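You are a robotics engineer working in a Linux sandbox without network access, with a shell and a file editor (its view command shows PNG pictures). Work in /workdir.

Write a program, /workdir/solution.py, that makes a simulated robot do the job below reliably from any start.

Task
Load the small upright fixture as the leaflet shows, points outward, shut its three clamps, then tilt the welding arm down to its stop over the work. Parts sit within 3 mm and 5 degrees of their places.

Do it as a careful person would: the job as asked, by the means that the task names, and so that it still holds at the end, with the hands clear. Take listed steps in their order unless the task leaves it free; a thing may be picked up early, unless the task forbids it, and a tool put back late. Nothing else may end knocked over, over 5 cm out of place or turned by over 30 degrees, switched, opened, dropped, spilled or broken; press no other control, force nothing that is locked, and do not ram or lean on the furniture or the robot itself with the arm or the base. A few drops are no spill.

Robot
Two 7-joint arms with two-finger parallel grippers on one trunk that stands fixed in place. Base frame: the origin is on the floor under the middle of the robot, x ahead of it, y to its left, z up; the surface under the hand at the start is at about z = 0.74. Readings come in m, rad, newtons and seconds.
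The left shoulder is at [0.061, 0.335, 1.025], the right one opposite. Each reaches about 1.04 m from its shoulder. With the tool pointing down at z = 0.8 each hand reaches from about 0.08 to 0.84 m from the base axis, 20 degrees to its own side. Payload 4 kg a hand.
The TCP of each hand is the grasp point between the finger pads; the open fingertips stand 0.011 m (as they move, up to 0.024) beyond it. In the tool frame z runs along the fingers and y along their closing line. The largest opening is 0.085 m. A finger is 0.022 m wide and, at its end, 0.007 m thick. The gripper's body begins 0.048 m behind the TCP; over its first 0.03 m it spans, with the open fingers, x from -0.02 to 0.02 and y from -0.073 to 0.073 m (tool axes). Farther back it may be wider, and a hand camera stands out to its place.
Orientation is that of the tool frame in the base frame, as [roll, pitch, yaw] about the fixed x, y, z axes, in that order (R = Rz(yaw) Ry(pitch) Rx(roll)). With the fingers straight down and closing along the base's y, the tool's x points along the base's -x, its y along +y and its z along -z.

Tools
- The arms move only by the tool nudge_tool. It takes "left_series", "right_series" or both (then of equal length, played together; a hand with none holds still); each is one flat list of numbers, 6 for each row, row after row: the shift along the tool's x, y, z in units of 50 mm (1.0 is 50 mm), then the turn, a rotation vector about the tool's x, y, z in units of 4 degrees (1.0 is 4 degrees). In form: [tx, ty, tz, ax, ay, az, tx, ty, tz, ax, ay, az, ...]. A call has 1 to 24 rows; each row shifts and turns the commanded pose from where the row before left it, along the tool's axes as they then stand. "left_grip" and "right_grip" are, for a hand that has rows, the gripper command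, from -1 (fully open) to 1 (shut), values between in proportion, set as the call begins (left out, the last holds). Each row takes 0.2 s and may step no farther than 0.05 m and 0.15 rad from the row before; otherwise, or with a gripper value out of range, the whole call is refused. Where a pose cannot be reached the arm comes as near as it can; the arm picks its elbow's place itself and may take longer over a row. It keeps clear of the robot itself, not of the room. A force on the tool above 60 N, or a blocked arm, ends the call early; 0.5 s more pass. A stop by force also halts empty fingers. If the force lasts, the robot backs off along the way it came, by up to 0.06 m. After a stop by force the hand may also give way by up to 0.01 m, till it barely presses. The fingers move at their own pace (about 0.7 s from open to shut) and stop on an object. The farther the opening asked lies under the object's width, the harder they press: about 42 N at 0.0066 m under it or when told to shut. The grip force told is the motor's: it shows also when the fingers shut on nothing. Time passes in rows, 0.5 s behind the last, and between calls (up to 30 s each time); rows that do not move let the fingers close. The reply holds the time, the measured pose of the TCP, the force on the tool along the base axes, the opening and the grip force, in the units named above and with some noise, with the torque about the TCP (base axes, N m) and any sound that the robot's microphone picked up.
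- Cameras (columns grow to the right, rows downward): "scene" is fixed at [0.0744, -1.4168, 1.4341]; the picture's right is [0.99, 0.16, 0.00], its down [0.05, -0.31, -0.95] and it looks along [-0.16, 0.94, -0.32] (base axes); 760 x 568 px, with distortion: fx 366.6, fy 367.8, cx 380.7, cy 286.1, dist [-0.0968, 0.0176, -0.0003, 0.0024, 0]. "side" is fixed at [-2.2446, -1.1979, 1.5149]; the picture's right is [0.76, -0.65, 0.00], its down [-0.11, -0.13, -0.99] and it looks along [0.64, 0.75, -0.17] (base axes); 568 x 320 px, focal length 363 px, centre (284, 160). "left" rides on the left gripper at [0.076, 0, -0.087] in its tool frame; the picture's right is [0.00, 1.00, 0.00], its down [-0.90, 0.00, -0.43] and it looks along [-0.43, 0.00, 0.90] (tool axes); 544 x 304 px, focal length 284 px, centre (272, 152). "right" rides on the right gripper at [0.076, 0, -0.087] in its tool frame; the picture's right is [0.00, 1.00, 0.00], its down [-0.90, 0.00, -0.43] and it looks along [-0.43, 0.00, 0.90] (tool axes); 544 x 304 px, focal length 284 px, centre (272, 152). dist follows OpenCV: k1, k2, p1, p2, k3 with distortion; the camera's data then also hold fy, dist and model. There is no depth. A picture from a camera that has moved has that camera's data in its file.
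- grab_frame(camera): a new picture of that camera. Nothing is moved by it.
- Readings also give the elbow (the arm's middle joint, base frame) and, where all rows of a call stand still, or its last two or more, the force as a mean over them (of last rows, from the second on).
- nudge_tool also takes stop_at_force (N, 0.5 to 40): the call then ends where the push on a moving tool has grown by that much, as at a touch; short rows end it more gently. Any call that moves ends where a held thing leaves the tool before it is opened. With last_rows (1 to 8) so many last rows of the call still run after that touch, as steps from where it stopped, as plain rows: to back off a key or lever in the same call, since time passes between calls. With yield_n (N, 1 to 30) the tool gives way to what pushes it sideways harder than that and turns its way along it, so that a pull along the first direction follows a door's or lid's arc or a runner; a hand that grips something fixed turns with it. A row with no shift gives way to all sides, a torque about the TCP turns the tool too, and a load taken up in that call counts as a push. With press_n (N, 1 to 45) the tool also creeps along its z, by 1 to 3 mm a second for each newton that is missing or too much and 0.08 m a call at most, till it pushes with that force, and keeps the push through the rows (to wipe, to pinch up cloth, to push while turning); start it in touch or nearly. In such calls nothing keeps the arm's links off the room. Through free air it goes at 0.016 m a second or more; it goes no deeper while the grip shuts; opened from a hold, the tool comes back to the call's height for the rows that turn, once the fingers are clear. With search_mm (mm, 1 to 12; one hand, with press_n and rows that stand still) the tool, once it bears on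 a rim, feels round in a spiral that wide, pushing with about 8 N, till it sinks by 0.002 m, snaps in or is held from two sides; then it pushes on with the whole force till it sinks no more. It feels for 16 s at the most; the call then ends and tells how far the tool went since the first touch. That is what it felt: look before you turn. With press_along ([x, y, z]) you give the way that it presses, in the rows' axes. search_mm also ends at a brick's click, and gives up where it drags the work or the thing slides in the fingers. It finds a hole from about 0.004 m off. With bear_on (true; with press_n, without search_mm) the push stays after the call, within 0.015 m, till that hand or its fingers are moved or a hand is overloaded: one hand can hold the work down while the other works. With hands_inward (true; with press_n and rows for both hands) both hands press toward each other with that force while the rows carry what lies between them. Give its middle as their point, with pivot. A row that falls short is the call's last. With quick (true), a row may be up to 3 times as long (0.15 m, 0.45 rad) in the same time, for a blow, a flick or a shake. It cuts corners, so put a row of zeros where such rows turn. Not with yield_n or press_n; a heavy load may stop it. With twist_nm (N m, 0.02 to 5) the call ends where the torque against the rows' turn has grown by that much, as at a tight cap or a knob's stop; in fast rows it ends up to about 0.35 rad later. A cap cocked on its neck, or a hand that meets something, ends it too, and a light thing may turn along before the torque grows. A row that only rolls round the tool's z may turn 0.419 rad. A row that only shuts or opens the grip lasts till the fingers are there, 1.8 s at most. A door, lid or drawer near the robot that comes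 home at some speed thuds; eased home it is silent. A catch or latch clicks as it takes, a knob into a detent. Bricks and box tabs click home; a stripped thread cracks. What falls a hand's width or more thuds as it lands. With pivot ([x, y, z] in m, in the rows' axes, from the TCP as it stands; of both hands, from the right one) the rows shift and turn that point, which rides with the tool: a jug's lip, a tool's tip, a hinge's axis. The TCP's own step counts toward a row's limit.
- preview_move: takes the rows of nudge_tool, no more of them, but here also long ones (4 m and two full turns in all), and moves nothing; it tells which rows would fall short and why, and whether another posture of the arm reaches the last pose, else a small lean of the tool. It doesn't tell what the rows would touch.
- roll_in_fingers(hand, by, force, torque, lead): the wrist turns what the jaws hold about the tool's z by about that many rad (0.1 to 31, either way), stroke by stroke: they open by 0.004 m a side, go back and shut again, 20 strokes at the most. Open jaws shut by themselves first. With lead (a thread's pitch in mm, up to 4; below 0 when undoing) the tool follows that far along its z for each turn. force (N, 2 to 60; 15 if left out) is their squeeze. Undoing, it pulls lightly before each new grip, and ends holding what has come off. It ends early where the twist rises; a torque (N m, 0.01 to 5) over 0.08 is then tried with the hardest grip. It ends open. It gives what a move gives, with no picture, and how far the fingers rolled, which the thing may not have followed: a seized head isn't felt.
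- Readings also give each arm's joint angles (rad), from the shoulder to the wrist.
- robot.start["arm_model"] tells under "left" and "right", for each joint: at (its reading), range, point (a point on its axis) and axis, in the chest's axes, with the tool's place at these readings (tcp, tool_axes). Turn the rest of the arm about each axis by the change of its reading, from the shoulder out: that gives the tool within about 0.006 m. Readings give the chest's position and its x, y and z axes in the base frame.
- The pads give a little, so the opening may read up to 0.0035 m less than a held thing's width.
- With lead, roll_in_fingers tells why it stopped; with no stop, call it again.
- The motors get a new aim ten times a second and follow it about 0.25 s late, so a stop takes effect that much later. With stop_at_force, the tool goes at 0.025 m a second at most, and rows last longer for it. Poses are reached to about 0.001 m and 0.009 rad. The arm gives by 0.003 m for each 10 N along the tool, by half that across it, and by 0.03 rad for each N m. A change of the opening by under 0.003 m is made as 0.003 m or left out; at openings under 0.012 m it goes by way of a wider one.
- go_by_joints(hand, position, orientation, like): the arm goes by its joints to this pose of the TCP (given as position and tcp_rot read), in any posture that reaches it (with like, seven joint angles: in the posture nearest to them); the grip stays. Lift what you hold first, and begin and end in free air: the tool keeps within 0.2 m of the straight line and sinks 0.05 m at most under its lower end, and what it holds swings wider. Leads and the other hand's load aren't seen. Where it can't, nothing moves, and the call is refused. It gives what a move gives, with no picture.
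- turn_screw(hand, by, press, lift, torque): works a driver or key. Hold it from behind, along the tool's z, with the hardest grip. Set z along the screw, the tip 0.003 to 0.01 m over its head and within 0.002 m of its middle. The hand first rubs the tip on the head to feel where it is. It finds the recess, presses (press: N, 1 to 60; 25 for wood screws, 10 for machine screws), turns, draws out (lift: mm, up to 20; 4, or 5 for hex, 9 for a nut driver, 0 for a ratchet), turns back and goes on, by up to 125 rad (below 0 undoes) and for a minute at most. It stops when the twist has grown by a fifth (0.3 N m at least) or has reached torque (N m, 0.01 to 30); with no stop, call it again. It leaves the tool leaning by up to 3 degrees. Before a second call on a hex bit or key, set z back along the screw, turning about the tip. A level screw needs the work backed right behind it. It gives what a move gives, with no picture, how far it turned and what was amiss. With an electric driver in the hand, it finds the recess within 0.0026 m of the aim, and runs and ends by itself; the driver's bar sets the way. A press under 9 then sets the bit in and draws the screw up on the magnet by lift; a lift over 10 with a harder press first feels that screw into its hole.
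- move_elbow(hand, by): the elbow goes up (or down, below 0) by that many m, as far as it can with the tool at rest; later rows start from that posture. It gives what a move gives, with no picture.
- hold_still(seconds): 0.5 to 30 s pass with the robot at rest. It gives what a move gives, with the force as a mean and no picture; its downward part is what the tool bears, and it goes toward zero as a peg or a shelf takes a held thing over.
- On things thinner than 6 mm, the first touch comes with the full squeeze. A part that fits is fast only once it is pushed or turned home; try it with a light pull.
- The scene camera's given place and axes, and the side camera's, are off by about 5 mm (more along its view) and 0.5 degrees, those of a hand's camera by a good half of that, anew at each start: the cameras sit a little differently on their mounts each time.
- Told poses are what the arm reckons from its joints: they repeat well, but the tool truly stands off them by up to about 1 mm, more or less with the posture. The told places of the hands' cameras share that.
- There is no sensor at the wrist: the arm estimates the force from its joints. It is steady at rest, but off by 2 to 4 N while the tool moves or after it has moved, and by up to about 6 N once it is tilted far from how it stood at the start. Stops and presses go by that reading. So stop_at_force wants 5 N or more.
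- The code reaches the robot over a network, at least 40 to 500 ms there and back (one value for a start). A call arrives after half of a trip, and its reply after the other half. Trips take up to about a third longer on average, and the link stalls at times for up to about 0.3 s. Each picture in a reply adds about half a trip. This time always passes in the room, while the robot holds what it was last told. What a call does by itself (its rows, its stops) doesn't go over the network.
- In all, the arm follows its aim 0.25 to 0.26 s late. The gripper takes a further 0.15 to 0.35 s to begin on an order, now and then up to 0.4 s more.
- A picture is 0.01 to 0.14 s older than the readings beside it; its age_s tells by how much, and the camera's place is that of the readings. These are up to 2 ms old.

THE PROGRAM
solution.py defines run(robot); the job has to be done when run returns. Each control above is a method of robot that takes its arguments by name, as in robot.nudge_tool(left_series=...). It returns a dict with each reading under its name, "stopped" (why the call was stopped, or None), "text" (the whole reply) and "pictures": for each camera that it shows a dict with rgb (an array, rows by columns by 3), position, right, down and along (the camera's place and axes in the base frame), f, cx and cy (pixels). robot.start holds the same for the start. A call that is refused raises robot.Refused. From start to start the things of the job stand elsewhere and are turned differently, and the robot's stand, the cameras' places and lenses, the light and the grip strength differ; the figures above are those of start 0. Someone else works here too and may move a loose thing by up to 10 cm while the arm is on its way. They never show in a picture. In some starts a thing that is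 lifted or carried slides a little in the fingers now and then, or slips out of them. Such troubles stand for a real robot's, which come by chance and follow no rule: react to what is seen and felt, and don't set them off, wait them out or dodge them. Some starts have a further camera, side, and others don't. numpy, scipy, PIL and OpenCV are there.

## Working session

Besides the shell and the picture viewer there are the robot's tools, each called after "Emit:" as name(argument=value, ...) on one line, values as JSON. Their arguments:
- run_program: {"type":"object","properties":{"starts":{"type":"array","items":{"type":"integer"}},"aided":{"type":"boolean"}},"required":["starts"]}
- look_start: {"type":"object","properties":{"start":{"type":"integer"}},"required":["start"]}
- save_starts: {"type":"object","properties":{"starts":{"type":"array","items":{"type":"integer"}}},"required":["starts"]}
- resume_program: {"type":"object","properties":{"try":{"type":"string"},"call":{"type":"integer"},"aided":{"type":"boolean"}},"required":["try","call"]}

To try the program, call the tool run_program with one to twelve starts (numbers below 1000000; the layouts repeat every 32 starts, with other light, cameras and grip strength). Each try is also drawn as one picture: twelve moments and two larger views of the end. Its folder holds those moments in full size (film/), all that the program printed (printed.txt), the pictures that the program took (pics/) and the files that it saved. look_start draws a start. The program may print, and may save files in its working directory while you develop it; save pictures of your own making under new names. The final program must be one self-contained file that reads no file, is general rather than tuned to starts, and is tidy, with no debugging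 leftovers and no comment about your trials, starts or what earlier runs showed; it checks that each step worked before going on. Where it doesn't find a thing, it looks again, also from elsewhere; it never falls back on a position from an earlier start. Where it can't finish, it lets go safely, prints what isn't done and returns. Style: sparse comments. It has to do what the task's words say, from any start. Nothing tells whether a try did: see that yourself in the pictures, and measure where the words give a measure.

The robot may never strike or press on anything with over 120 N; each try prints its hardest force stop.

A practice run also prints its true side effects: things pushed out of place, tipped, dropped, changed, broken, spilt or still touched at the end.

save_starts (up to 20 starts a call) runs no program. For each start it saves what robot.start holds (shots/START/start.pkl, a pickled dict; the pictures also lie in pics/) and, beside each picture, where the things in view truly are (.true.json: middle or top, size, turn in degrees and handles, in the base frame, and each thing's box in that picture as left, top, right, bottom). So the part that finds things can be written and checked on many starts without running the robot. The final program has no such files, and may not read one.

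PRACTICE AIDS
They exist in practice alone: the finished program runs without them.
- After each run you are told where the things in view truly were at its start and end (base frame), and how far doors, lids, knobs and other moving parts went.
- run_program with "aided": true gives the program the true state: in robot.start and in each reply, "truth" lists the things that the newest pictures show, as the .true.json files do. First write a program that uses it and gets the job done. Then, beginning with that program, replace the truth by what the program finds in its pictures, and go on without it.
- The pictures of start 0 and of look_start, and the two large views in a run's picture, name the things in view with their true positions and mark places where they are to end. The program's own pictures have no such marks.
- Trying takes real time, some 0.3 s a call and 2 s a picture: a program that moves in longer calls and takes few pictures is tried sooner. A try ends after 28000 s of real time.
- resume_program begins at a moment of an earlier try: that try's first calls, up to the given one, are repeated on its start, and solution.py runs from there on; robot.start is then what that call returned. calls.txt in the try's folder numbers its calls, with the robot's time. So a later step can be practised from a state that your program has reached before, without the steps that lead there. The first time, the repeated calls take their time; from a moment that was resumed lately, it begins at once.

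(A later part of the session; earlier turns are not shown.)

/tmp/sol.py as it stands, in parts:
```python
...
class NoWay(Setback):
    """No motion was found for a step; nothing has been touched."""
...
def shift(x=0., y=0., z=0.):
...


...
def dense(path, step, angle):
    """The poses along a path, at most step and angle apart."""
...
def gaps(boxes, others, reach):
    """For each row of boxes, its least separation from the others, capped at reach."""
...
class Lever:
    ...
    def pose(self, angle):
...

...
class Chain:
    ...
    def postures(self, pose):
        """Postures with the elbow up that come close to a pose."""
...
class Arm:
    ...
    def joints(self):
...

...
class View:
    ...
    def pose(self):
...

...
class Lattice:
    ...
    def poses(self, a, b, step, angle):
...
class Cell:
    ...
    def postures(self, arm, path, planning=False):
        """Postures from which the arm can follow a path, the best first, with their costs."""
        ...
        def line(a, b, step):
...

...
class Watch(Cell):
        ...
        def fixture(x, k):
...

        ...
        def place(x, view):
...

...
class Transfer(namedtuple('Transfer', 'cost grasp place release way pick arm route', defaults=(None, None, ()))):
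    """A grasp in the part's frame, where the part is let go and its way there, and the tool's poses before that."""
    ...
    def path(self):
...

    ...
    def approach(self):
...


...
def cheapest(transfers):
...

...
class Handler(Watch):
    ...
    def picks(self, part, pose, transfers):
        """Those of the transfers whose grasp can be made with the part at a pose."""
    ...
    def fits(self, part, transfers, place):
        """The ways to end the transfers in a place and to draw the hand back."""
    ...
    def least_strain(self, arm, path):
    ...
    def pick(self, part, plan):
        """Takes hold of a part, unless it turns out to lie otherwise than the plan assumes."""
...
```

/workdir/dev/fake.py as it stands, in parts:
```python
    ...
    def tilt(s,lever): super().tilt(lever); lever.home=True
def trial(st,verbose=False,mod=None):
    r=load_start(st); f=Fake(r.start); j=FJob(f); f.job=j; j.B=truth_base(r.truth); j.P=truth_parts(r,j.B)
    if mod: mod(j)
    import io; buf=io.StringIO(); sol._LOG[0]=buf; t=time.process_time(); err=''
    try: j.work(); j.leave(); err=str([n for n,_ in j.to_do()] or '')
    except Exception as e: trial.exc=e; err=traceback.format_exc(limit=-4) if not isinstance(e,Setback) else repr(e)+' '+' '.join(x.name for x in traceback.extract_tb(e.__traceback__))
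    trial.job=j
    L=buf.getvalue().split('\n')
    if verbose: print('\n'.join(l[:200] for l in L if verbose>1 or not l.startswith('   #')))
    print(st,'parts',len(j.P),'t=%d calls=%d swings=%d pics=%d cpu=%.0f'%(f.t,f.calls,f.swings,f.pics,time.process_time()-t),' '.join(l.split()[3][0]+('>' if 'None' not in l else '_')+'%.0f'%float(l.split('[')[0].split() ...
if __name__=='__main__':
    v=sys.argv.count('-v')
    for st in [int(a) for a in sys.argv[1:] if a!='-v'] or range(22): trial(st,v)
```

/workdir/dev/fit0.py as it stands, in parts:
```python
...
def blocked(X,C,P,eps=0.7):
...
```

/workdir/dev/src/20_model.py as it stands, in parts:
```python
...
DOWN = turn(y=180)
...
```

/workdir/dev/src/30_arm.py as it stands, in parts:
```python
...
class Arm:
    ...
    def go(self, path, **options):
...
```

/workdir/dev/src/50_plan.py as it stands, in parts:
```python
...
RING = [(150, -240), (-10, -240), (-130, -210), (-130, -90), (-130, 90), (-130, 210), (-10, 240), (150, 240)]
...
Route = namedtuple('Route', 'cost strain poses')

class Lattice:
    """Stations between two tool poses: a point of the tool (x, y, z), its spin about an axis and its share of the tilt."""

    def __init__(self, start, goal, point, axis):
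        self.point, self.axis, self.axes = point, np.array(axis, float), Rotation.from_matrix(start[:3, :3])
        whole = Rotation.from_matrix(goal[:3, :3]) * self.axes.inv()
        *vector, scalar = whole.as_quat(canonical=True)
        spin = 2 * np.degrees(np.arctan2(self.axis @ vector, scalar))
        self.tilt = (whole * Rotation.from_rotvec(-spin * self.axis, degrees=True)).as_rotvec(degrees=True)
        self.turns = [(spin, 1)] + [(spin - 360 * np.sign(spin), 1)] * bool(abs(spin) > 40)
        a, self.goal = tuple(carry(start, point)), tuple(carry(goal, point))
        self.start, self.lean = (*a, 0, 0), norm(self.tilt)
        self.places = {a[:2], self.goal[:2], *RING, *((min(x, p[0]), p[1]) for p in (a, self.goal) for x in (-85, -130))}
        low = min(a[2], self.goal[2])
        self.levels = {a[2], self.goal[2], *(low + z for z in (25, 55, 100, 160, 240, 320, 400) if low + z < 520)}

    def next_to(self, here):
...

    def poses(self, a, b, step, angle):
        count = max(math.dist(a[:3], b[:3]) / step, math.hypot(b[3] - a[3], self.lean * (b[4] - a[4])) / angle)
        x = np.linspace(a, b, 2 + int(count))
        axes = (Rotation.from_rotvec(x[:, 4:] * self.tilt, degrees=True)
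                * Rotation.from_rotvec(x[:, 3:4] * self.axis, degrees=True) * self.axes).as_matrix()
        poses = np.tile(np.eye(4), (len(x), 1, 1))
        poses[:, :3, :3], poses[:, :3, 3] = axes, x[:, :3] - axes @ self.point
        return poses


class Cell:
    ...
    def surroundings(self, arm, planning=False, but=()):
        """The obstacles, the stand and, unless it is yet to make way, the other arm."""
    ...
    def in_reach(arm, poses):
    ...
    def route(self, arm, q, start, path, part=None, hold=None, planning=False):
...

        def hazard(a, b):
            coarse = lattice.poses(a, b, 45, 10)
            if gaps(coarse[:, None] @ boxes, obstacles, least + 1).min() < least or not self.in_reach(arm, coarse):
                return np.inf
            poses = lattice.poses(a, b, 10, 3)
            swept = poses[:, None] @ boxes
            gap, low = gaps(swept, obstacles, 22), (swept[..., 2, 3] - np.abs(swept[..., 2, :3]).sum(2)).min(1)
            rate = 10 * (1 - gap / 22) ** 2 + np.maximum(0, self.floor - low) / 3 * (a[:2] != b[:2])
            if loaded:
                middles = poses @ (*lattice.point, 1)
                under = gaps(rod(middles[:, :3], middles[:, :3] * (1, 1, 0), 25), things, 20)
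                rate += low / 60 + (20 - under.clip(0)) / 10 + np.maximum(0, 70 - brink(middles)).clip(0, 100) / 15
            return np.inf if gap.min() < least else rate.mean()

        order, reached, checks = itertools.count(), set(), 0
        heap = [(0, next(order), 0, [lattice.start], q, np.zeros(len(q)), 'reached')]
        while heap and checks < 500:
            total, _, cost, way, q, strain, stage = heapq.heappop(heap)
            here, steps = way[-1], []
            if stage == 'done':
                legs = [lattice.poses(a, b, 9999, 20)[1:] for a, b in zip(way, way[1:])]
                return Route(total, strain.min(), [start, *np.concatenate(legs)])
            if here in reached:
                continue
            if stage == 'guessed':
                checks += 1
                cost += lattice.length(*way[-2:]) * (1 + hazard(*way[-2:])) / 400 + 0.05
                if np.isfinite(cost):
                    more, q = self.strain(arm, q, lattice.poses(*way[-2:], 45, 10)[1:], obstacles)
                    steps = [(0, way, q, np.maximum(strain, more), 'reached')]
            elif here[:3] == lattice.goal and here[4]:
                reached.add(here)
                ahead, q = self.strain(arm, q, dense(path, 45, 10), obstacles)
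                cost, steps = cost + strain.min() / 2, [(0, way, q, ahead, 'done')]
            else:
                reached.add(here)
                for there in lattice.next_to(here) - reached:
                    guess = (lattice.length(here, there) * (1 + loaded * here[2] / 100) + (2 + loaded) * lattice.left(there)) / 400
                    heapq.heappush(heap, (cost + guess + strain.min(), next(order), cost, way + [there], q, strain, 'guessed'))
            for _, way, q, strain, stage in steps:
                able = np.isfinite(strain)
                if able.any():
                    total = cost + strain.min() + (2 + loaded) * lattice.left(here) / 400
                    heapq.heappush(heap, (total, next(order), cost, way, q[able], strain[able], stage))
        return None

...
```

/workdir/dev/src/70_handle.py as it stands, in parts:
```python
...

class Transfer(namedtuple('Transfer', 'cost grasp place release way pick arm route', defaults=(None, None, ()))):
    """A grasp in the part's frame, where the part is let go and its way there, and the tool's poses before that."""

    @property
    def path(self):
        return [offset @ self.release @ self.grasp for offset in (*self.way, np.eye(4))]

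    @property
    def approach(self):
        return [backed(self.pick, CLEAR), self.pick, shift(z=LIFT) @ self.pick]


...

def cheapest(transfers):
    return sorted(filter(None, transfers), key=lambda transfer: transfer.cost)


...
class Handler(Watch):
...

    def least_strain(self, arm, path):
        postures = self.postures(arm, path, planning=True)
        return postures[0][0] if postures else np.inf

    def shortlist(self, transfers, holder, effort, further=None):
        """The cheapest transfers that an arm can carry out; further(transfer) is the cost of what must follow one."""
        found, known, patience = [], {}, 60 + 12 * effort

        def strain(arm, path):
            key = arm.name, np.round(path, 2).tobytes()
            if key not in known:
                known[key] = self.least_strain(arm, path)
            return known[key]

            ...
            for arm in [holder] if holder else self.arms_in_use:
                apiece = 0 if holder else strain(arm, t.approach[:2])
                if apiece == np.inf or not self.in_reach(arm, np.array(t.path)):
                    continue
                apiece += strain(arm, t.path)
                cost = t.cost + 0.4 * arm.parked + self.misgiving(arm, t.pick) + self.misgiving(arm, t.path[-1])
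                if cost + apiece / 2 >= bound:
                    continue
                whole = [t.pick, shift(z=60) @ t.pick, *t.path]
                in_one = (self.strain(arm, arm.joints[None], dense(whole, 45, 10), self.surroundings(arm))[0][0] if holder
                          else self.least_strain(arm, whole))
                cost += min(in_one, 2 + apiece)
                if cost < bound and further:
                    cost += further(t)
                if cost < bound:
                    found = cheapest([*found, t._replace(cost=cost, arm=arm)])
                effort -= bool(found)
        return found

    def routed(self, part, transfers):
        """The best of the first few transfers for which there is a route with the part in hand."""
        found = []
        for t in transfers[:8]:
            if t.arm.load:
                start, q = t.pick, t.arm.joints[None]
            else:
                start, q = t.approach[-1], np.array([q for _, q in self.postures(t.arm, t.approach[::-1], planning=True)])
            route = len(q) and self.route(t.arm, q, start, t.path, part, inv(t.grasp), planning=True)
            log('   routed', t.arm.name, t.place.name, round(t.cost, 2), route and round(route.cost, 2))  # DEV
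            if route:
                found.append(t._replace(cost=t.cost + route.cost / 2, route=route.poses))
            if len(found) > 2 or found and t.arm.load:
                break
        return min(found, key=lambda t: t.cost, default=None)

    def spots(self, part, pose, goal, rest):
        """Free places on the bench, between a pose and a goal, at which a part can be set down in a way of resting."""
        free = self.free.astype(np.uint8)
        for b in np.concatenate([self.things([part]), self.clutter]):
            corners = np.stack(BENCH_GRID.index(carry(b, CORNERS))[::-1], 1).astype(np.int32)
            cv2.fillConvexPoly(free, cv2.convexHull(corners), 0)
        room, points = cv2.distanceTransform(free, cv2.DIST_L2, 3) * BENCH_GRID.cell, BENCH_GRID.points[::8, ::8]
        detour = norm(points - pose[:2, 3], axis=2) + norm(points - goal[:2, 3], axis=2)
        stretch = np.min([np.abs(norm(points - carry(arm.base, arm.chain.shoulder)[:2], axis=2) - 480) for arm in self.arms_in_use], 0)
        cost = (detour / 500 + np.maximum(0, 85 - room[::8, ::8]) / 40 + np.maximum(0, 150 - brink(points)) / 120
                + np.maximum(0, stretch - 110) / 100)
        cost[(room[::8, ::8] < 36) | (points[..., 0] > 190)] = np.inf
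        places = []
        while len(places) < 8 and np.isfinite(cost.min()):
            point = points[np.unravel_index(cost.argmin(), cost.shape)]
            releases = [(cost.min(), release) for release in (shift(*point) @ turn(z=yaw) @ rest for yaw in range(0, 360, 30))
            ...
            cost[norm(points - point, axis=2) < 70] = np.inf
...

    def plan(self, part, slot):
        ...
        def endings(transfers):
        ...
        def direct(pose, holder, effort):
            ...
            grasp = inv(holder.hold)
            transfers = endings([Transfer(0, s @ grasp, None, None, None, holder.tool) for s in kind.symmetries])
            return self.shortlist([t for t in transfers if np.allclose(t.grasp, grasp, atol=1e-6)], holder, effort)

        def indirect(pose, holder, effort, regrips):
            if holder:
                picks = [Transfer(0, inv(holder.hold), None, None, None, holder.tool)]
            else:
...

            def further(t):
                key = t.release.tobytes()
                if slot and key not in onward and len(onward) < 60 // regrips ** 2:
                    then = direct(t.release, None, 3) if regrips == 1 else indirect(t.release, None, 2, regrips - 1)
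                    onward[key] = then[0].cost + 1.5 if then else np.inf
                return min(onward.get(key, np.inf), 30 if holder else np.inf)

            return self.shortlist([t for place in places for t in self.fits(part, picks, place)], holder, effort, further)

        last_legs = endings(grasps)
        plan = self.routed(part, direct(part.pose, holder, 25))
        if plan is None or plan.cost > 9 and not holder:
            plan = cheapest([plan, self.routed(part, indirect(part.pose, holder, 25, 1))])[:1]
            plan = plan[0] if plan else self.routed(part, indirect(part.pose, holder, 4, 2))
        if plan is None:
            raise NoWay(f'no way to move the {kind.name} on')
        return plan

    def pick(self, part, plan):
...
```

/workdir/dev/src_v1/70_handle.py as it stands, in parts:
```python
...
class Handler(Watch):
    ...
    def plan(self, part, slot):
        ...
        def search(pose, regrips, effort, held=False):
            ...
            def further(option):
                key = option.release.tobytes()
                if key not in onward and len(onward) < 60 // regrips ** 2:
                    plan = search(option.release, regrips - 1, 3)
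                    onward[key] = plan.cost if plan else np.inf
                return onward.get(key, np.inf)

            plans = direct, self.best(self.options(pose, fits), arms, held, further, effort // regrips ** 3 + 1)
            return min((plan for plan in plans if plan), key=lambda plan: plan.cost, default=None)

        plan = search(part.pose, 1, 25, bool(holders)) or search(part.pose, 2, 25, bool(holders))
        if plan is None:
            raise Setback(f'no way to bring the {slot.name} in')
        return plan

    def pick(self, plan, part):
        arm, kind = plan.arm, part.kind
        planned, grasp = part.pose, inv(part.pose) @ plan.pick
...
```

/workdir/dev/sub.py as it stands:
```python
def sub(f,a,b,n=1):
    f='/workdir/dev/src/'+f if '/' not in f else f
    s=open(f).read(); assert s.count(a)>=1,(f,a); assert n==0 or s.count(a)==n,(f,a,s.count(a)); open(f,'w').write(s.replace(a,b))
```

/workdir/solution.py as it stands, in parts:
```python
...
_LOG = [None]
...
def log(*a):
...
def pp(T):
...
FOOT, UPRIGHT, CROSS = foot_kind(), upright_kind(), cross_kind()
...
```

```bash
cd /workdir; cat > dev/troute.py <<'EOF'
import sys; sys.path.insert(0,'/workdir/dev')
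from fake import *
class Stop(Exception): pass
def capture(st,n=1,pred=lambda r:r is None):
    got=[]
    def mod(j):
        orig=j.route
        def route(*a,**k):
            t=time.process_time(); r=orig(*a,**k)
            if len(a)>4 and a[4] is not None and pred(r):
                got.append((j,a,k,time.process_time()-t))
                if len(got)>=n: j.route=orig; raise Stop
            return r
        j.route=route
    trial(st,False,mod); sol._LOG[0]=sys.stdout
    return got
if __name__=='__main__':
    j,a,k,t=capture(int(sys.argv[1]))[0]; arm,q,start,path,part,hold=a
    print(t,arm.name,q,pp(start@inv(DOWN)),[pp(p@inv(DOWN)) for p in path])
    print(j.postures(arm,path,True)[:8])
    orig=j.strain
    def strain(arm,q,poses,ob):
        c,e=orig(arm,q,poses,ob); print(pp(poses[-1]@inv(DOWN)),c,e[np.argmin(c)]); return c,e
    j.strain=strain; j.route(*a,**k)
EOF
export OMP_NUM_THREADS=1 OPENBLAS_NUM_THREADS=1; timeout 200 python -W ignore dev/troute.py 0 2>&1 | cut -c1-220 | awk 'NR<45 || NR%10==0' | head -100
```

```text
0 parts 5 t=38 calls=11 swings=4 pics=4 cpu=7  Traceback (most recent call last):
  File "/tmp/sol.py", line 1825, in fill
    plan = self.plan(part, slot)
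  File "/tmp/sol.py", line 1700, in plan
    plan = cheapest([plan, self.routed(part, indirect(part.pose, holder, 25, 1))])[:1]
                           ~~~~~~~~~~~^^^^^^^^^^^^^^^^^^^^^^^^^^^^^^^^^^^^^^^^^^
  File "/tmp/sol.py", line 1632, in routed
    route = len(q) and self.route(t.arm, q, start, t.path, part, inv(t.grasp), planning=True)
                       ~~~~~~~~~~^^^^^^^^^^^^^^^^^^^^^^^^^^^^^^^^^^^^^^^^^^^^^^^^^^^^^^^^^^^^
  File "/workdir/dev/troute.py", line 12, in route
    if len(got)>=n: j.route=orig; raise Stop
                                  ^^^^^^^^^^
Stop

0.9439043629999997 left [[ 1.19  1.04  0.    1.02 -0.13  0.93  0.65]
 [ 1.04  1.06 -0.36  1.02  0.26  0.94  0.43]
 [ 0.91  1.13 -0.7   1.02  0.63  1.01  0.24]
 [ 0.82  1.23 -1.03  1.02  0.96  1.14  0.1 ]
 [ 0.77  1.35 -1.33  1.02  1.25  1.29  0.02]
 [ 1.33  1.06  0.36  1.02 -0.51  0.98  0.85]
 [ 1.33  1.06  0.36  1.02  2.63 -0.98 -2.29]
 [-2.37 -1.35  1.82  1.02  1.25  1.29  0.02]
 [-2.32 -1.23  2.12  1.02  0.96  1.14  0.1 ]
 [-2.23 -1.13  2.44  1.02  0.63  1.01  0.24]
 [ 1.04  1.06 -0.36  1.02 -2.88 -0.94 -2.71]
 [ 0.91  1.13 -0.7   1.02 -2.51 -1.01 -2.9 ]
 [-2.1  -1.06  2.78  1.02  0.26  0.94  0.43]
 [-2.23 -1.13  2.44  1.02 -2.51 -1.01 -2.9 ]
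 [-2.1  -1.06  2.78  1.02 -2.88 -0.94 -2.71]
 [-1.81 -1.06 -2.78  1.02 -0.51  0.98  0.85]
 [-1.81 -1.06 -2.78  1.02  2.63 -0.98 -2.29]] [ -96.4 -220.9   47.4] [ 0. 11. 79.] ['[156.  151.2  70.4] [ 0. 11. 90.]', '[156.  151.2  32.4] [ 0. 11. 90.]']
[(0.6437412148878372, array([ 0.43,  0.78,  0.  ,  1.52, -0.25,  0.77,  1.32])), (0.7212589524235358, array([ 0.18,  0.82, -0.43,  1.52,  0.2 ,  0.77,  0.96])), (0.7704415529036182, array([ 0.68,  0.82,  0.43,  1.52, -0.
[ -97.  -220.8   47.4] [ 0. 11. 90.] [0.   0.   0.   0.   0.   0.75 0.76 0.   0.   0.   1.22  inf 0.84  inf 1.23 1.3  1.31] [ 1.23  1.01  0.06  1.08 -0.16  0.88  0.47]
[ -96.4 -220.9   70.4] [ 0. 11. 79.] [0.   0.   0.   0.   0.   0.49 0.5  0.   0.   0.   1.09 1.16 0.39 1.02 1.09 1.17 1.17] [ 1.18  1.   -0.    1.03 -0.13  0.96  0.65]
[ -96.4 -220.9   72.4] [ 0. 11. 79.] [0.   0.   0.   0.   0.   0.49 0.5  0.   0.   0.   1.09 1.16 0.39 1.02 1.1  1.16 1.17] [ 1.18  0.99  0.    1.03 -0.13  0.96  0.65]
[ -97.  -220.8   70.4] [ 0. 11. 90.] [0.   0.   0.   0.   0.   0.77 0.78 0.   0.   0.   1.24  inf 0.8   inf 1.26  inf  inf] [ 1.23  0.98  0.07  1.07 -0.16  0.92  0.46]
[ -97.  -220.8   72.4] [ 0. 11. 90.] [0.   0.   0.   0.   0.   0.78 0.78 0.   0.   0.   1.24  inf 0.79  inf 1.26  inf  inf] [ 1.23  0.98  0.07  1.06 -0.16  0.93  0.46]
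[ -96.4 -220.9   72.4] [ 0. 11. 79.] [0.   0.   0.   0.   0.   0.49 0.5  0.   0.   0.   1.09 1.16 0.39 1.02 1.1  1.16 1.17] [ 1.18  0.99  0.    1.03 -0.13  0.96  0.65]
[-129.4 -206.9   47.4] [ 0. 11. 79.] [0.   0.   0.   0.   0.   0.83 0.84 0.   0.   0.   1.03 1.73 0.49 1.56 1.06  inf  inf] [ 1.22  0.97 -0.    1.18 -0.13  0.83  0.62]
[ -96.4 -220.9  102.4] [ 0. 11. 79.] [0.   0.   0.   0.   0.   0.51 0.52 0.   0.   0.   1.14 1.15 0.38 1.01 1.14 1.18 1.18] [ 1.18  0.96  0.    1.   -0.13  1.02  0.64]
[-130.   -86.8   70.4] [ 0. 11. 90.] [0.   0.   0.   0.   0.   0.93 0.93 0.   0.   0.   1.42 0.81 1.31] [ 1.18  0.72  0.03  1.67 -0.17  0.59  0.54]
[ -97.  -220.8  102.4] [ 0. 11. 90.] [0.   0.   0.   0.   0.   0.8  0.8  0.   0.   0.   1.28  inf 0.74  inf 1.29  inf  inf] [ 1.23  0.94  0.07  1.04 -0.15  0.99  0.45]
[-130.  -206.8   47.4] [ 0. 11. 90.] [0.11 0.   0.   0.   0.    inf  inf 0.   0.   0.   1.58  inf 0.92  inf 1.33  inf  inf] [ 1.11  0.98 -0.28  1.2   0.24  0.81  0.18]
[-129.4 -220.9   47.4] [ 0. 11. 79.] [0.   0.   0.   0.   0.   0.84 0.85 0.   0.   0.   1.04 1.64 0.49 1.48 1.06  inf  inf] [ 1.23  1.    0.    1.11 -0.13  0.87  0.61]
[ -97.  -220.8  102.4] [ 0. 11. 90.] [0.   0.   0.   0.   0.   0.79 0.8  0.   0.   0.   1.27  inf 0.74  inf 1.29  inf  inf] [ 1.23  0.94  0.07  1.04 -0.15  0.99  0.45]
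[-130.  -206.8   70.4] [ 0. 11. 90.] [0.12 0.   0.   0.   0.    inf  inf 0.   0.   0.   1.56  inf 0.86  inf 1.31  inf  inf] [ 1.1   0.95 -0.29  1.18  0.24  0.86  0.18]
[-130.  -220.8   72.4] [ 0. 11. 90.] [0.16 0.   0.   0.   0.    inf  inf 0.   0.   0.   1.55  inf 0.86  inf 1.32  inf  inf] [ 1.12  0.98 -0.29  1.11  0.23  0.9   0.18]
[ -97.  -220.8  147.4] [ 0. 11. 90.] [0.   0.   0.   0.   0.   0.8  0.8  0.   0.   0.   1.33  inf 0.66  inf 1.34  inf  inf] [ 1.23  0.9   0.07  0.98 -0.14  1.09  0.44]
[-129.4  -86.9   70.4] [ 0. 11. 79.] [0.   0.   0.   0.   0.   0.84 0.84 0.   0.   0.   1.06  inf 0.43  inf 1.16] [ 1.11  0.73 -0.04  1.64 -0.14  0.62  0.73]
[-130.   151.2   72.4] [ 0. 11. 90.] [1.02 0.97 0.82 0.78 0.76  inf  inf 1.17 1.65 1.14 1.46] [-0.03  1.04 -1.45  2.31  1.36  0.98 -0.66]
[ -97.  -220.8  147.4] [ 0. 11. 90.] [0.   0.   0.   0.   0.   0.79 0.8  0.   0.   0.   1.32  inf 0.65  inf 1.32  inf  inf] [ 1.23  0.9   0.07  0.98 -0.14  1.09  0.44]
[-130.  -206.8  102.4] [ 0. 11. 90.] [0.14 0.   0.   0.   0.   0.   0.   0.   1.53 0.8  1.31] [ 1.1   0.91 -0.3   1.15  0.23  0.92  0.18]
[-129.4 -220.9  102.4] [ 0. 11. 79.] [0.   0.   0.   0.   0.   0.89 0.9  0.   0.   0.   1.13 1.5  0.39 1.35 1.15] [ 1.23  0.93  0.01  1.07 -0.12  0.98  0.59]
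[-130.   -86.8  102.4] [ 0. 11. 90.] [0.   0.   0.   0.   0.    inf  inf 0.   0.   0.   1.33  inf 0.69  inf 1.43] [ 1.18  0.66  0.04  1.64 -0.16  0.67  0.53]
[-130.   -86.8  102.4] [ 0. 11. 90.] [0.05 0.   0.   0.   0.   0.   0.   0.   1.52 0.77 1.41] [ 0.95  0.7  -0.33  1.63  0.22  0.68  0.21]
[-130.  -206.8  147.4] [ 0. 11. 90.] [0.17 0.   0.   0.   0.    inf  inf 0.   0.   0.   1.47  inf 0.72  inf 1.38] [ 1.1   0.86 -0.31  1.1   0.21  1.03  0.19]
[-130.   213.2   72.4] [ 0. 11. 90.] [1.88 1.84 1.69 1.55 1.53  inf  inf  inf 1.84 2.04 2.04] [-0.22  1.03 -1.5   2.44  1.37  0.96 -0.61]
[-130.  -220.8  147.4] [ 0. 11. 90.] [0.2  0.   0.   0.   0.    inf  inf 0.   0.   0.   1.48  inf 0.73  inf 1.35] [ 1.11  0.9  -0.31  1.03  0.22  1.06  0.19]
[ -10.  -236.8  102.4] [ 0. 11. 90.] [0.   0.   0.   0.   0.   0.52 0.52 0.   0.   0.   1.3  1.38 0.6  1.24 1.24] [ 1.1   1.09  0.06  0.71 -0.15  1.18  0.54]
[-129.4 -220.9  147.4] [ 0. 11. 79.] [0.   0.   0.   0.   0.   0.9  0.91 0.   0.   0.   1.19 1.37 0.3  1.23 1.2   inf  inf] [ 1.23  0.88  0.01  1.01 -0.12  1.08  0.58]
```

```bash
cd /workdir; cat > /tmp/t.py <<'EOF'
import sys; sys.path.insert(0,'/workdir/dev')
from troute import *
j,a,k,t=capture(0)[0]
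print([(p.kind.name,pp(p.pose)) for p in j.parts])
part=[p for p in j.parts if p.kind is FOOT]
slot=j.slots[0]
for p in part:
    kind=FOOT
    grasps = [Transfer(cost, s @ grasp, None, None, None) for s in kind.symmetries for cost, grasp in kind.grasps]
    f=j.fits(p,grasps,slot); print(len(f),[(round(t.cost,1),pp(t.path[-1]@inv(DOWN))) for t in f])
    e=[t._replace(grasp=s @ t.grasp, release=t.release @ inv(s)) for t in f for s in kind.symmetries]
    pk=j.picks(p,p.pose,e); print(len(pk))
    for t in cheapest(pk)[:12]:
        print(round(t.cost,2),pp(t.pick@inv(DOWN)),[(j.least_strain(arm,t.approach[:2]),j.least_strain(arm,t.path)) for arm in j.arms])
EOF
export OMP_NUM_THREADS=1 OPENBLAS_NUM_THREADS=1; timeout 200 python -W ignore /tmp/t.py 2>&1 | tail -32 | cut -c1-600
```

```text
                                  ^^^^^^^^^^
troute.Stop

[('foot', '[ -97. -224.    0.] [   0.    0. -101.]'), ('upright', '[-102.8  224.8   12.5] [-2. 90.  0.]'), ('foot', '[ 151. -229.    0.] [  0.   0. 168.]'), ('upright', '[-95.8 288.2  12.5] [ 2. 90.  0.]'), ('cross tube', '[-75. -84.  10.] [0. 0. 0.]')]
20 [(3.0, '[-10.4 -75.2  62. ] [  0. -40.   0.]'), (2.6, '[-11.3 -75.2  61.3] [  0. -45.   0.]'), (3.1, '[-12.1 -75.2  60.4] [  0. -50.   0.]'), (2.3, '[-12.1 -75.2  60.4] [  0.  50. 180.]'), (1.9, '[-11.3 -75.2  61.3] [  0.  45. 180.]'), (2.4, '[-10.4 -75.2  62. ] [  0.  40. 180.]'), (4.8, '[ -8.7 -75.2  62.7] [  0. -32.   0.]'), (2.8, '[-10.4 -75.2  62. ] [  0. -40.   0.]'), (2.9, '[-11.3 -75.2  61.3] [  0. -45.   0.]'), (3.5, '[-12.1 -75.2  60.4] [  0. -50.   0.]'), (2.7, '[-12.1 -75.2  60.4] [  0.  50. 180.]'), (2.2, '[-11.3 -75.2  61.3] [  0.  45. 180.]'), (2.2, '[-10.4 -75.2  62. ] [  0.
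60
2.13 [-108.1 -221.8   31.5] [  0.  45. 169.] [(inf, inf), (inf, 0.591514645533577)]
2.13 [ -99.2 -235.1   31.5] [  -0.   45. -101.] [(1.8724154177396306, inf), (inf, 0.591514645533577)]
2.13 [ -85.9 -226.2   31.5] [ -0.  45. -11.] [(0.5577006317642419, inf), (inf, 0.591514645533577)]
2.47 [-108.1 -221.8   31.5] [  0.  45. 169.] [(inf, inf), (inf, 0.6829260894364069)]
2.47 [ -99.2 -235.1   31.5] [  -0.   45. -101.] [(1.8724154177396306, inf), (inf, 0.6829260894364069)]
2.47 [ -85.9 -226.2   31.5] [ -0.  45. -11.] [(0.5577006317642419, inf), (inf, 0.6829260894364069)]
2.48 [-107.2 -222.    32.2] [  0.  40. 169.] [(inf, inf), (inf, 0.681155740055369)]
2.48 [ -99.  -234.2   32.2] [   0.   40. -101.] [(2.1699085318869713, inf), (inf, 0.681155740055369)]
2.48 [ -86.8 -226.    32.2] [  0.  40. -11.] [(0.5697861773507924, inf), (inf, 0.681155740055369)]
2.57 [-108.9 -221.7   30.6] [  0.  50. 169.] [(inf, inf), (inf, 0.7989294913934749)]
2.57 [ -99.3 -235.9   30.6] [   0.   50. -101.] [(1.5558249895518987, inf), (inf, 0.7989294913934749)]
2.57 [ -85.1 -226.3   30.6] [ -0.  50. -11.] [(0.6217764699998277, inf), (inf, 0.7989294913934749)]
20 [(3.0, '[-10.4 -75.2  62. ] [  0. -40.   0.]'), (2.6, '[-11.3 -75.2  61.3] [  0. -45.   0.]'), (3.1, '[-12.1 -75.2  60.4] [  0. -50.   0.]'), (2.3, '[-12.1 -75.2  60.4] [  0.  50. 180.]'), (1.9, '[-11.3 -75.2  61.3] [  0.  45. 180.]'), (2.4, '[-10.4 -75.2  62. ] [  0.  40. 180.]'), (4.8, '[ -8.7 -75.2  62.7] [  0. -32.   0.]'), (2.8, '[-10.4 -75.2  62. ] [  0. -40.   0.]'), (2.9, '[-11.3 -75.2  61.3] [  0. -45.   0.]'), (3.5, '[-12.1 -75.2  60.4] [  0. -50.   0.]'), (2.7, '[-12.1 -75.2  60.4] [  0.  50. 180.]'), (2.2, '[-11.3 -75.2  61.3] [  0.  45. 180.]'), (2.2, '[-10.4 -75.2  62. ] [  0.
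28
2.13 [ 148.6 -240.1   31.5] [   0.   45. -102.] [(0.5867151225425324, inf), (inf, 0.591514645533577)]
2.47 [ 148.6 -240.1   31.5] [   0.   45. -102.] [(0.5867151225425324, inf), (inf, 0.6829260894364069)]
2.48 [ 148.8 -239.2   32.2] [   0.   40. -102.] [(0.5809603169655418, inf), (inf, 0.681155740055369)]
2.57 [ 148.5 -240.8   30.6] [   0.   50. -102.] [(0.5874311665199613, inf), (inf, 0.7989294913934749)]
2.65 [ 148.8 -239.2   32.2] [   0.   40. -102.] [(0.5809603169655418, inf), (inf, 0.5922570341327382)]
2.68 [ 153.2 -218.8   32.2] [ 0. 40. 78.] [(inf, inf), (inf, 0.681155740055369)]
2.75 [ 148.6 -240.1   31.5] [   0.   45. -102.] [(0.5867151225425324, inf), (inf, 0.6815378922637702)]
2.8 [ 148.6 -240.1   31.5] [ -0. -45.  78.] [(0.3354265493088722, inf), (inf, 0.7866782223036268)]
2.85 [ 153.2 -218.8   32.2] [ 0. 40. 78.] [(inf, inf), (inf, 0.5922570341327382)]
2.97 [ 148.5 -240.8   30.6] [   0.   50. -102.] [(0.5874311665199613, inf), (inf, 0.7752178788248902)]
3.08 [ 148.8 -239.2   32.2] [   0.   40. -102.] [(0.5809603169655418, inf), (inf, 0.5936532926867879)]
3.08 [ 148.8 -239.2   32.2] [  0. -40.  78.] [(0.32966716322819345, inf), (inf, 0.9048019121050226)]
```

```bash
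cd /workdir; python - <<'EOF'
import sys; sys.path.insert(0,'/workdir/dev')
from sub import sub
sub('50_plan.py','''        low = min(a[2], self.goal[2])
        self.levels = {a[2], self.goal[2], *(low + z for z in (25, 55, 100, 160, 240, 320, 400) if low + z < 520)}
''','''        low, high = sorted((a[2], self.goal[2]))
        self.levels = {low, high, *(z for z in low + np.array((25, 60, 115, 190, 280, 390)) if abs(z - high) > 12 and z < 520)}
''')
sub('50_plan.py','''        def hazard(a, b):
            coarse = lattice.poses(a, b, 45, 10)
            if gaps(coarse[:, None] @ boxes, obstacles, least + 1).min() < least or not self.in_reach(arm, coarse):
                return np.inf
''','''        def blocked(poses):
            return not self.in_reach(arm, poses) or gaps(poses[:, None] @ boxes, obstacles, least + 1).min() < least

        @lru_cache(None)
        def barred(station):
            return blocked(lattice.poses(station, station, 1, 1)[1:])

        def hazard(a, b):
            if blocked(lattice.poses(a, b, 45, 10)[1:]):
                return np.inf
''')
sub('50_plan.py',"while heap and checks < 500:","while heap and checks < 2500:")
sub('50_plan.py',"            if here in reached:\n","            if here in reached or stage == 'guessed' and barred(here):\n")
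sub('50_plan.py',"                    steps = [(0, way, q, np.maximum(strain, more), 'reached')]","                    steps, checks = [(q, np.maximum(strain, more), 'reached')], checks + 8")
sub('50_plan.py',"[(0, way, q, ahead, 'done')]","[(q, ahead, 'done')]")
sub('50_plan.py',"for _, way, q, strain, stage in steps:","for q, strain, stage in steps:")
sub('50_plan.py',"                return Route(total, strain.min(), [start, *np.concatenate(legs)])","                self.checks = checks  # DEV\n                return Route(total, strain.min(), [start, *np.concatenate(legs)])")
sub('70_handle.py',"'cost grasp place release way pick arm route', defaults=(None, None, ())","'cost grasp pick place release way arm route then', defaults=[None] * 7")
sub('70_handle.py','''    """A grasp in the part's frame, where the part is let go and its way there, and the tool's poses before that."""''','''    """A part's move: the grasp in its frame, the tool's pose at the pick, and where and by which way it is let go.
    'then' lists the transfers that can follow from a spot."""''')
sub('70_handle.py',"Transfer(cost, s @ grasp, None, None, None)","Transfer(cost, s @ grasp)")
sub('70_handle.py',"Transfer(0, s @ grasp, None, None, None, holder.tool)","Transfer(0, s @ grasp, holder.tool)")
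sub('70_handle.py',"Transfer(0, inv(holder.hold), None, None, None, holder.tool)","Transfer(0, inv(holder.hold), holder.tool)")
sub('70_handle.py','''further(transfer) is the cost of what must follow one."""''','''further(transfer) lists what can follow one."""''')
sub('70_handle.py','''                if cost < bound and further:
                    cost += further(t)
                if cost < bound:
                    found = cheapest([*found, t._replace(cost=cost, arm=arm)])
''','''                then = further(t) if further and cost < bound else None
                if then is not None:
                    cost += then[0].cost + 1.5 if then else np.inf
                if cost < bound:
                    found = cheapest([*found, t._replace(cost=cost, arm=arm, then=then)])
''')
sub('70_handle.py','''    def routed(self, part, transfers):
        """The best of the first few transfers for which there is a route with the part in hand."""
        found = []
        for t in transfers[:8]:
            if t.arm.load:
                start, q = t.pick, t.arm.joints[None]
            else:
                start, q = t.approach[-1], np.array([q for _, q in self.postures(t.arm, t.approach[::-1], planning=True)])
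            route = len(q) and self.route(t.arm, q, start, t.path, part, inv(t.grasp), planning=True)
            log('   routed', t.arm.name, t.place.name, round(t.cost, 2), route and round(route.cost, 2))  # DEV
            if route:
                found.append(t._replace(cost=t.cost + route.cost / 2, route=route.poses))
            if len(found) > 2 or found and t.arm.load:
                break
        return min(found, key=lambda t: t.cost, default=None)
''','''    def routed(self, part, transfers, held=False, choices=3):
        """The best of the first few transfers for which there are routes with the part in hand."""
        found, onward = [], {}
        for t in transfers[:3 + 2 * choices]:
            if t.then and id(t.then) not in onward:
                onward[id(t.then)] = self.routed(part, t.then, choices=1)
            if t.then and not onward[id(t.then)]:
                continue
            start = t.pick if held else t.approach[-1]
            q = [t.arm.joints] if held else [q for _, q in self.postures(t.arm, t.approach[::-1], planning=True)]
            route = q and self.route(t.arm, np.array(q), start, t.path, part, inv(t.grasp), planning=True)
            log('   routed', '  ' * (choices == 1), t.arm.name, t.place.name or t.release[:2, 3], round(t.cost, 2), route and (round(route.cost, 2), self.checks))  # DEV
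            if route:
                more = onward[id(t.then)].cost - t.then[0].cost if t.then else 0
                found.append(t._replace(cost=t.cost + route.cost / 2 + more, route=route.poses))
            if len(found) >= (1 if held else choices):
                break
        return min(found, key=lambda t: t.cost, default=None)
''')
sub('70_handle.py','''                if slot and key not in onward and len(onward) < 60 // regrips ** 2:
                    then = direct(t.release, None, 3) if regrips == 1 else indirect(t.release, None, 2, regrips - 1)
                    onward[key] = then[0].cost + 1.5 if then else np.inf
                return min(onward.get(key, np.inf), 30 if holder else np.inf)

            return self.shortlist([t for place in places for t in self.fits(part, picks, place)], holder, effort, further)

        last_legs = endings(grasps)
        plan = self.routed(part, direct(part.pose, holder, 25))
        if plan is None or plan.cost > 9 and not holder:
            plan = cheapest([plan, self.routed(part, indirect(part.pose, holder, 25, 1))])[:1]
            plan = plan[0] if plan else self.routed(part, indirect(part.pose, holder, 4, 2))
        if plan is None:
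            raise NoWay(f'no way to move the {kind.name} on')
        return plan
''','''                if key not in onward and len(onward) < 60 // regrips ** 2:
                    onward[key] = direct(t.release, None, 3) if regrips == 1 else indirect(t.release, None, 2, regrips - 1)
                return onward.get(key, [])

            transfers = [t for place in places for t in self.fits(part, picks, place)]
            return self.shortlist(transfers, holder, effort, further if regrips else None)

        last_legs, plans = endings(grasps), []
        searches = [partial(direct, effort=25), partial(indirect, effort=25, regrips=1), partial(indirect, effort=4, regrips=2)]
        for search in searches * bool(slot) + [partial(indirect, effort=10, regrips=0)] * bool(holder):
            plans = cheapest([*plans, self.routed(part, search(part.pose, holder), bool(holder))])
            if plans and (plans[0].cost < 9 or holder or search is not searches[0]):
                return plans[0]
        raise NoWay(f'no way to move the {kind.name} on')
''')
sub('70_handle.py',"detour = norm(points - pose[:2, 3], axis=2) + norm(points - goal[:2, 3], axis=2)","detour = roundabout(points, pose[:2, 3]) + roundabout(points, goal[:2, 3] - (100, 0))")
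sub('70_handle.py',"def cheapest(transfers):",'''def roundabout(a, b):
    """About how far it is between points on the bench, going round the front of the fixture."""
    a, b = (40 - p[..., 0] + 1j * p[..., 1] for p in (a, b))
    return np.hypot(abs(a) - abs(b), (abs(a) + abs(b)) / 2 * (np.angle(a) - np.angle(b)))


def cheapest(transfers):''')
EOF
export OMP_NUM_THREADS=1 OPENBLAS_NUM_THREADS=1; time timeout 200 python -W ignore dev/fake.py 0 -v 2>&1 | cut -c1-170 | grep -v "swung\|lowered" | head -150
```

```text
real	3m20.020s
user	3m18.859s
sys	0m0.482s
```

```bash
cd /workdir; python - <<'EOF'
import sys; sys.path.insert(0,'/workdir/dev')
from sub import sub
f='/workdir/dev/fake.py'
sub(f,"    import io; buf=io.StringIO(); sol._LOG[0]=buf;","    buf=Tee(verbose); sol._LOG[0]=buf;")
sub(f,"    if verbose: print('\\n'.join(l[:200] for l in L if verbose>1 or not l.startswith('   #')))\n","")
sub(f,"def trial(","""import io
class Tee(io.StringIO):
    def __init__(s,v): super().__init__(); s.v=v; s.line=''
    def write(s,t):
        s.line+=t
        if s.line.endswith('\\n'):
            if s.v>1 or s.v and not s.line.startswith(('   #','   swung','lowered')): print('%5.1f'%time.process_time(),s.line[:-1][:180],flush=True)
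            s.line=''
        return super().write(t)
def trial(""")
EOF
export OMP_NUM_THREADS=1 OPENBLAS_NUM_THREADS=1; time timeout 60 python -W ignore dev/fake.py 0 -v 2>&1 | head -90
```

```text
  2.0    route None 1.55
  2.1    route (0.62, 0.0, 2) 0.19
  3.0    route (1.67, 0.0, 17) 0.44
  3.2    route (2.74, 0.82, 7) 0.93
  4.4    route (3.13, 1.2, 4) 0.91
  4.4    route (0.86, 0.0, 5) 0.31
  7.0    routed    left right foot 3.51 (2.81, 553)
  7.3    routed  right [  44. -236.] 9.58 (1.98, 706)
  7.7    routed    left right foot 4.3 (2.27, 412)
  7.9    routed  left [-132. -124.] 9.69 (1.17, 391)
  8.1    routed  left [-132. -124.] 9.73 (1.16, 331)
  8.1 PICK right foot left None 11.4 [ -97.  -224.    30.7] [ 0.  0. 79.] [-132. -124.    0.] [  0.   0. -90.]
  8.2    route (2.15, 0.67, 7) 0.9
  8.7    route (5.1, 0.52, 21) 1.12
  8.9    route (0.29, 0.0, 2) 0.07
  8.9 PUT right foot left None 11.4 [ -97.  -224.    30.7] [ 0.  0. 79.] [-132. -124.    0.] [  0.   0. -90.]
  9.1    route (1.17, 0.0, 3) []
  9.8    routed  left right foot 3.68 (2.25, 366)
 10.2    routed  left right foot 3.69 (2.27, 412)
 10.8    routed  left right foot 4.3 (2.56, 625)
 10.8 PICK right foot left right foot 4.8 [-132.  -112.7   31.5] [ 0. 45. 90.] [  0.  -75.2  29.8] [0. 0. 0.]
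 11.9    route None 0.76
 12.2    route (0.73, 0.15, 6) 0.63
 12.2 PUT right foot left right foot 4.8 [-132.  -112.7   31.5] [ 0. 45. 90.] [  0.  -75.2  29.8] [0. 0. 0.]
 12.5    route (2.29, 0.0, 7) []
 12.6 slot right foot [-0. -0.  0.] 0.0
 15.2    routed  right left foot 6.37 None
 17.4    routed  right left foot 6.66 None
 19.7    routed  right left foot 6.72 None
 22.1    routed  right left foot 8.04 None
 24.3    routed  right left foot 8.21 None
 27.4    routed    right left foot 5.82 None
 29.9    routed    right left foot 7.95 None
 32.1    routed    right left foot 8.12 None
 34.5    routed    right left foot 6.04 None
 36.9    routed    right left foot 8.11 None
 39.2    routed    right left foot 8.28 None
 42.7    routed    right left foot 6.04 None
 45.0    routed    right left foot 8.11 None
 47.3    routed    right left foot 8.28 None
 49.5    routed    right left foot 5.82 None
 51.8    routed    right left foot 7.95 None
 53.8    routed    right left foot 8.12 None
load the left foot: no way to move the foot on
 53.8 SETBACK no way to move the foot on
 56.4    routed  right left foot 6.37 None
 58.7    routed  right left foot 6.66 None
real	1m0.013s
user	0m59.544s
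sys	0m0.239s
```

```bash
cd /workdir; python - <<'EOF'
import sys; sys.path.insert(0,'/workdir/dev')
from sub import sub
sub('50_plan.py','''    def poses(self, a, b, step, angle):''','''    def sketch(self, turned):
        """A rough route round the front of the fixture."""
        a, b = (np.angle(polar(np.array(p))) for p in (self.start, self.goal))
        ring = [p for p in RING if min(a, b) + 0.2 < np.angle(polar(np.array(p))) < max(a, b) - 0.2][::1 if a < b else -1]
        points = [self.start[:3], *((*p, max(self.start[2], self.goal[2])) for p in ring), self.goal]
        stations = np.c_[points, np.linspace((0, 0), turned, len(points))]
        return [pose for a, b in zip(stations, stations[1:]) for pose in self.poses(a, b, 999, 45)[1:]]

    def poses(self, a, b, step, angle):''')
sub('50_plan.py','''class Lattice:''','''def polar(points):
    """Points on the bench as complex numbers round the fixture, with angle 0 in front of it."""
    return 40 - points[..., 0] + 1j * points[..., 1]


def roundabout(a, b):
    """About how far it is between points on the bench, going round the front of the fixture."""
    a, b = polar(a), polar(b)
    return np.hypot(abs(a) - abs(b), (abs(a) + abs(b)) / 2 * (np.angle(a) - np.angle(b)))


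class Lattice:''')
sub('70_handle.py','''def roundabout(a, b):
    """About how far it is between points on the bench, going round the front of the fixture."""
    a, b = (40 - p[..., 0] + 1j * p[..., 1] for p in (a, b))
    return np.hypot(abs(a) - abs(b), (abs(a) + abs(b)) / 2 * (np.angle(a) - np.angle(b)))


''','')
sub('70_handle.py','''                whole = [t.pick, shift(z=60) @ t.pick, *t.path]
                in_one = (self.strain(arm, arm.joints[None], dense(whole, 45, 10), self.surroundings(arm))[0][0] if holder
                          else self.least_strain(arm, whole))
                cost += min(in_one, 2 + apiece)
''','''                lattice = Lattice(shift(z=30) @ t.pick, t.path[0], np.zeros(3), (0, 0, 1))
                wholes = ([t.pick, *lattice.sketch(turned), *t.path] for turned in lattice.turns)
                in_one = (self.least_strain(arm, whole, holder) + k for k, whole in enumerate(wholes))
                cost += next((total for total in in_one if total < 4 + apiece), 4 + apiece)
''')
sub('70_handle.py','''    def least_strain(self, arm, path):
''','''    def least_strain(self, arm, path, from_here=False):
        if from_here:
            return self.strain(arm, arm.joints[None], dense(path, 45, 10), self.surroundings(arm))[0][0]
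''')
EOF
export OMP_NUM_THREADS=1 OPENBLAS_NUM_THREADS=1; time timeout 90 python -W ignore dev/fake.py 0 -v 2>&1 | grep -v "  route " | head -90
```

```text
  7.3    routed    left right foot 4.22 (2.27, 412)
  7.5    routed  left [-132. -124.] 9.61 (1.17, 391)
  7.7    routed  left [-132. -124.] 9.65 (1.16, 331)
  7.9    routed    left right foot 5.83 (2.8, 198)
  7.9    routed  left [-100. -220.] 11.0 (0.25, 63)
  7.9 PICK right foot left None 11.32 [ -97.  -224.    30.7] [ 0.  0. 79.] [-132. -124.    0.] [  0.   0. -90.]
  8.8 PUT right foot left None 11.32 [ -97.  -224.    30.7] [ 0.  0. 79.] [-132. -124.    0.] [  0.   0. -90.]
  9.6    routed  left right foot 3.48 (2.25, 366)
 10.0    routed  left right foot 3.5 (2.27, 412)
 11.1    routed  left right foot 4.12 (4.31, 1248)
 11.1 PICK right foot left right foot 4.61 [-132.  -112.7   31.5] [ 0. 45. 90.] [  0.  -75.2  29.8] [0. 0. 0.]
 12.6 PUT right foot left right foot 4.61 [-132.  -112.7   31.5] [ 0. 45. 90.] [  0.  -75.2  29.8] [0. 0. 0.]
 13.0 slot right foot [-0. -0.  0.] 0.0
 16.0    routed  right left foot 6.11 None
 18.3    routed  right left foot 7.14 None
 20.6    routed  right left foot 9.24 None
 23.2    routed  right left foot 9.56 None
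 25.4    routed  right left foot 9.72 None
 27.8    routed  right left foot 10.04 None
 30.0    routed  right left foot 10.21 None
 33.4    routed    right left foot 9.14 None
 35.9    routed    right left foot 9.95 None
 38.1    routed    right left foot 10.12 None
 40.6    routed    right left foot 9.3 None
 43.0    routed    right left foot 10.11 None
 45.3    routed    right left foot 10.28 None
 49.0    routed    right left foot 9.3 None
 51.4    routed    right left foot 10.11 None
 53.7    routed    right left foot 10.28 None
 56.0    routed    right left foot 9.14 None
 58.6    routed    right left foot 9.95 None
 60.8    routed    right left foot 10.12 None
load the left foot: no way to move the foot on
 60.8 SETBACK no way to move the foot on
 63.9    routed  right left foot 6.11 None
 66.3    routed  right left foot 7.14 None
 68.5    routed  right left foot 9.24 None
 71.1    routed  right left foot 9.56 None
 73.2    routed  right left foot 9.72 None
 75.5    routed  right left foot 10.04 None
 77.5    routed  right left foot 10.21 None
 80.7    routed    right left foot 9.14 None
 83.2    routed    right left foot 9.95 None
 85.4    routed    right left foot 10.12 None
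 87.9    routed    right left foot 9.3 None
real	1m30.015s
user	1m29.494s
sys	0m0.240s
```

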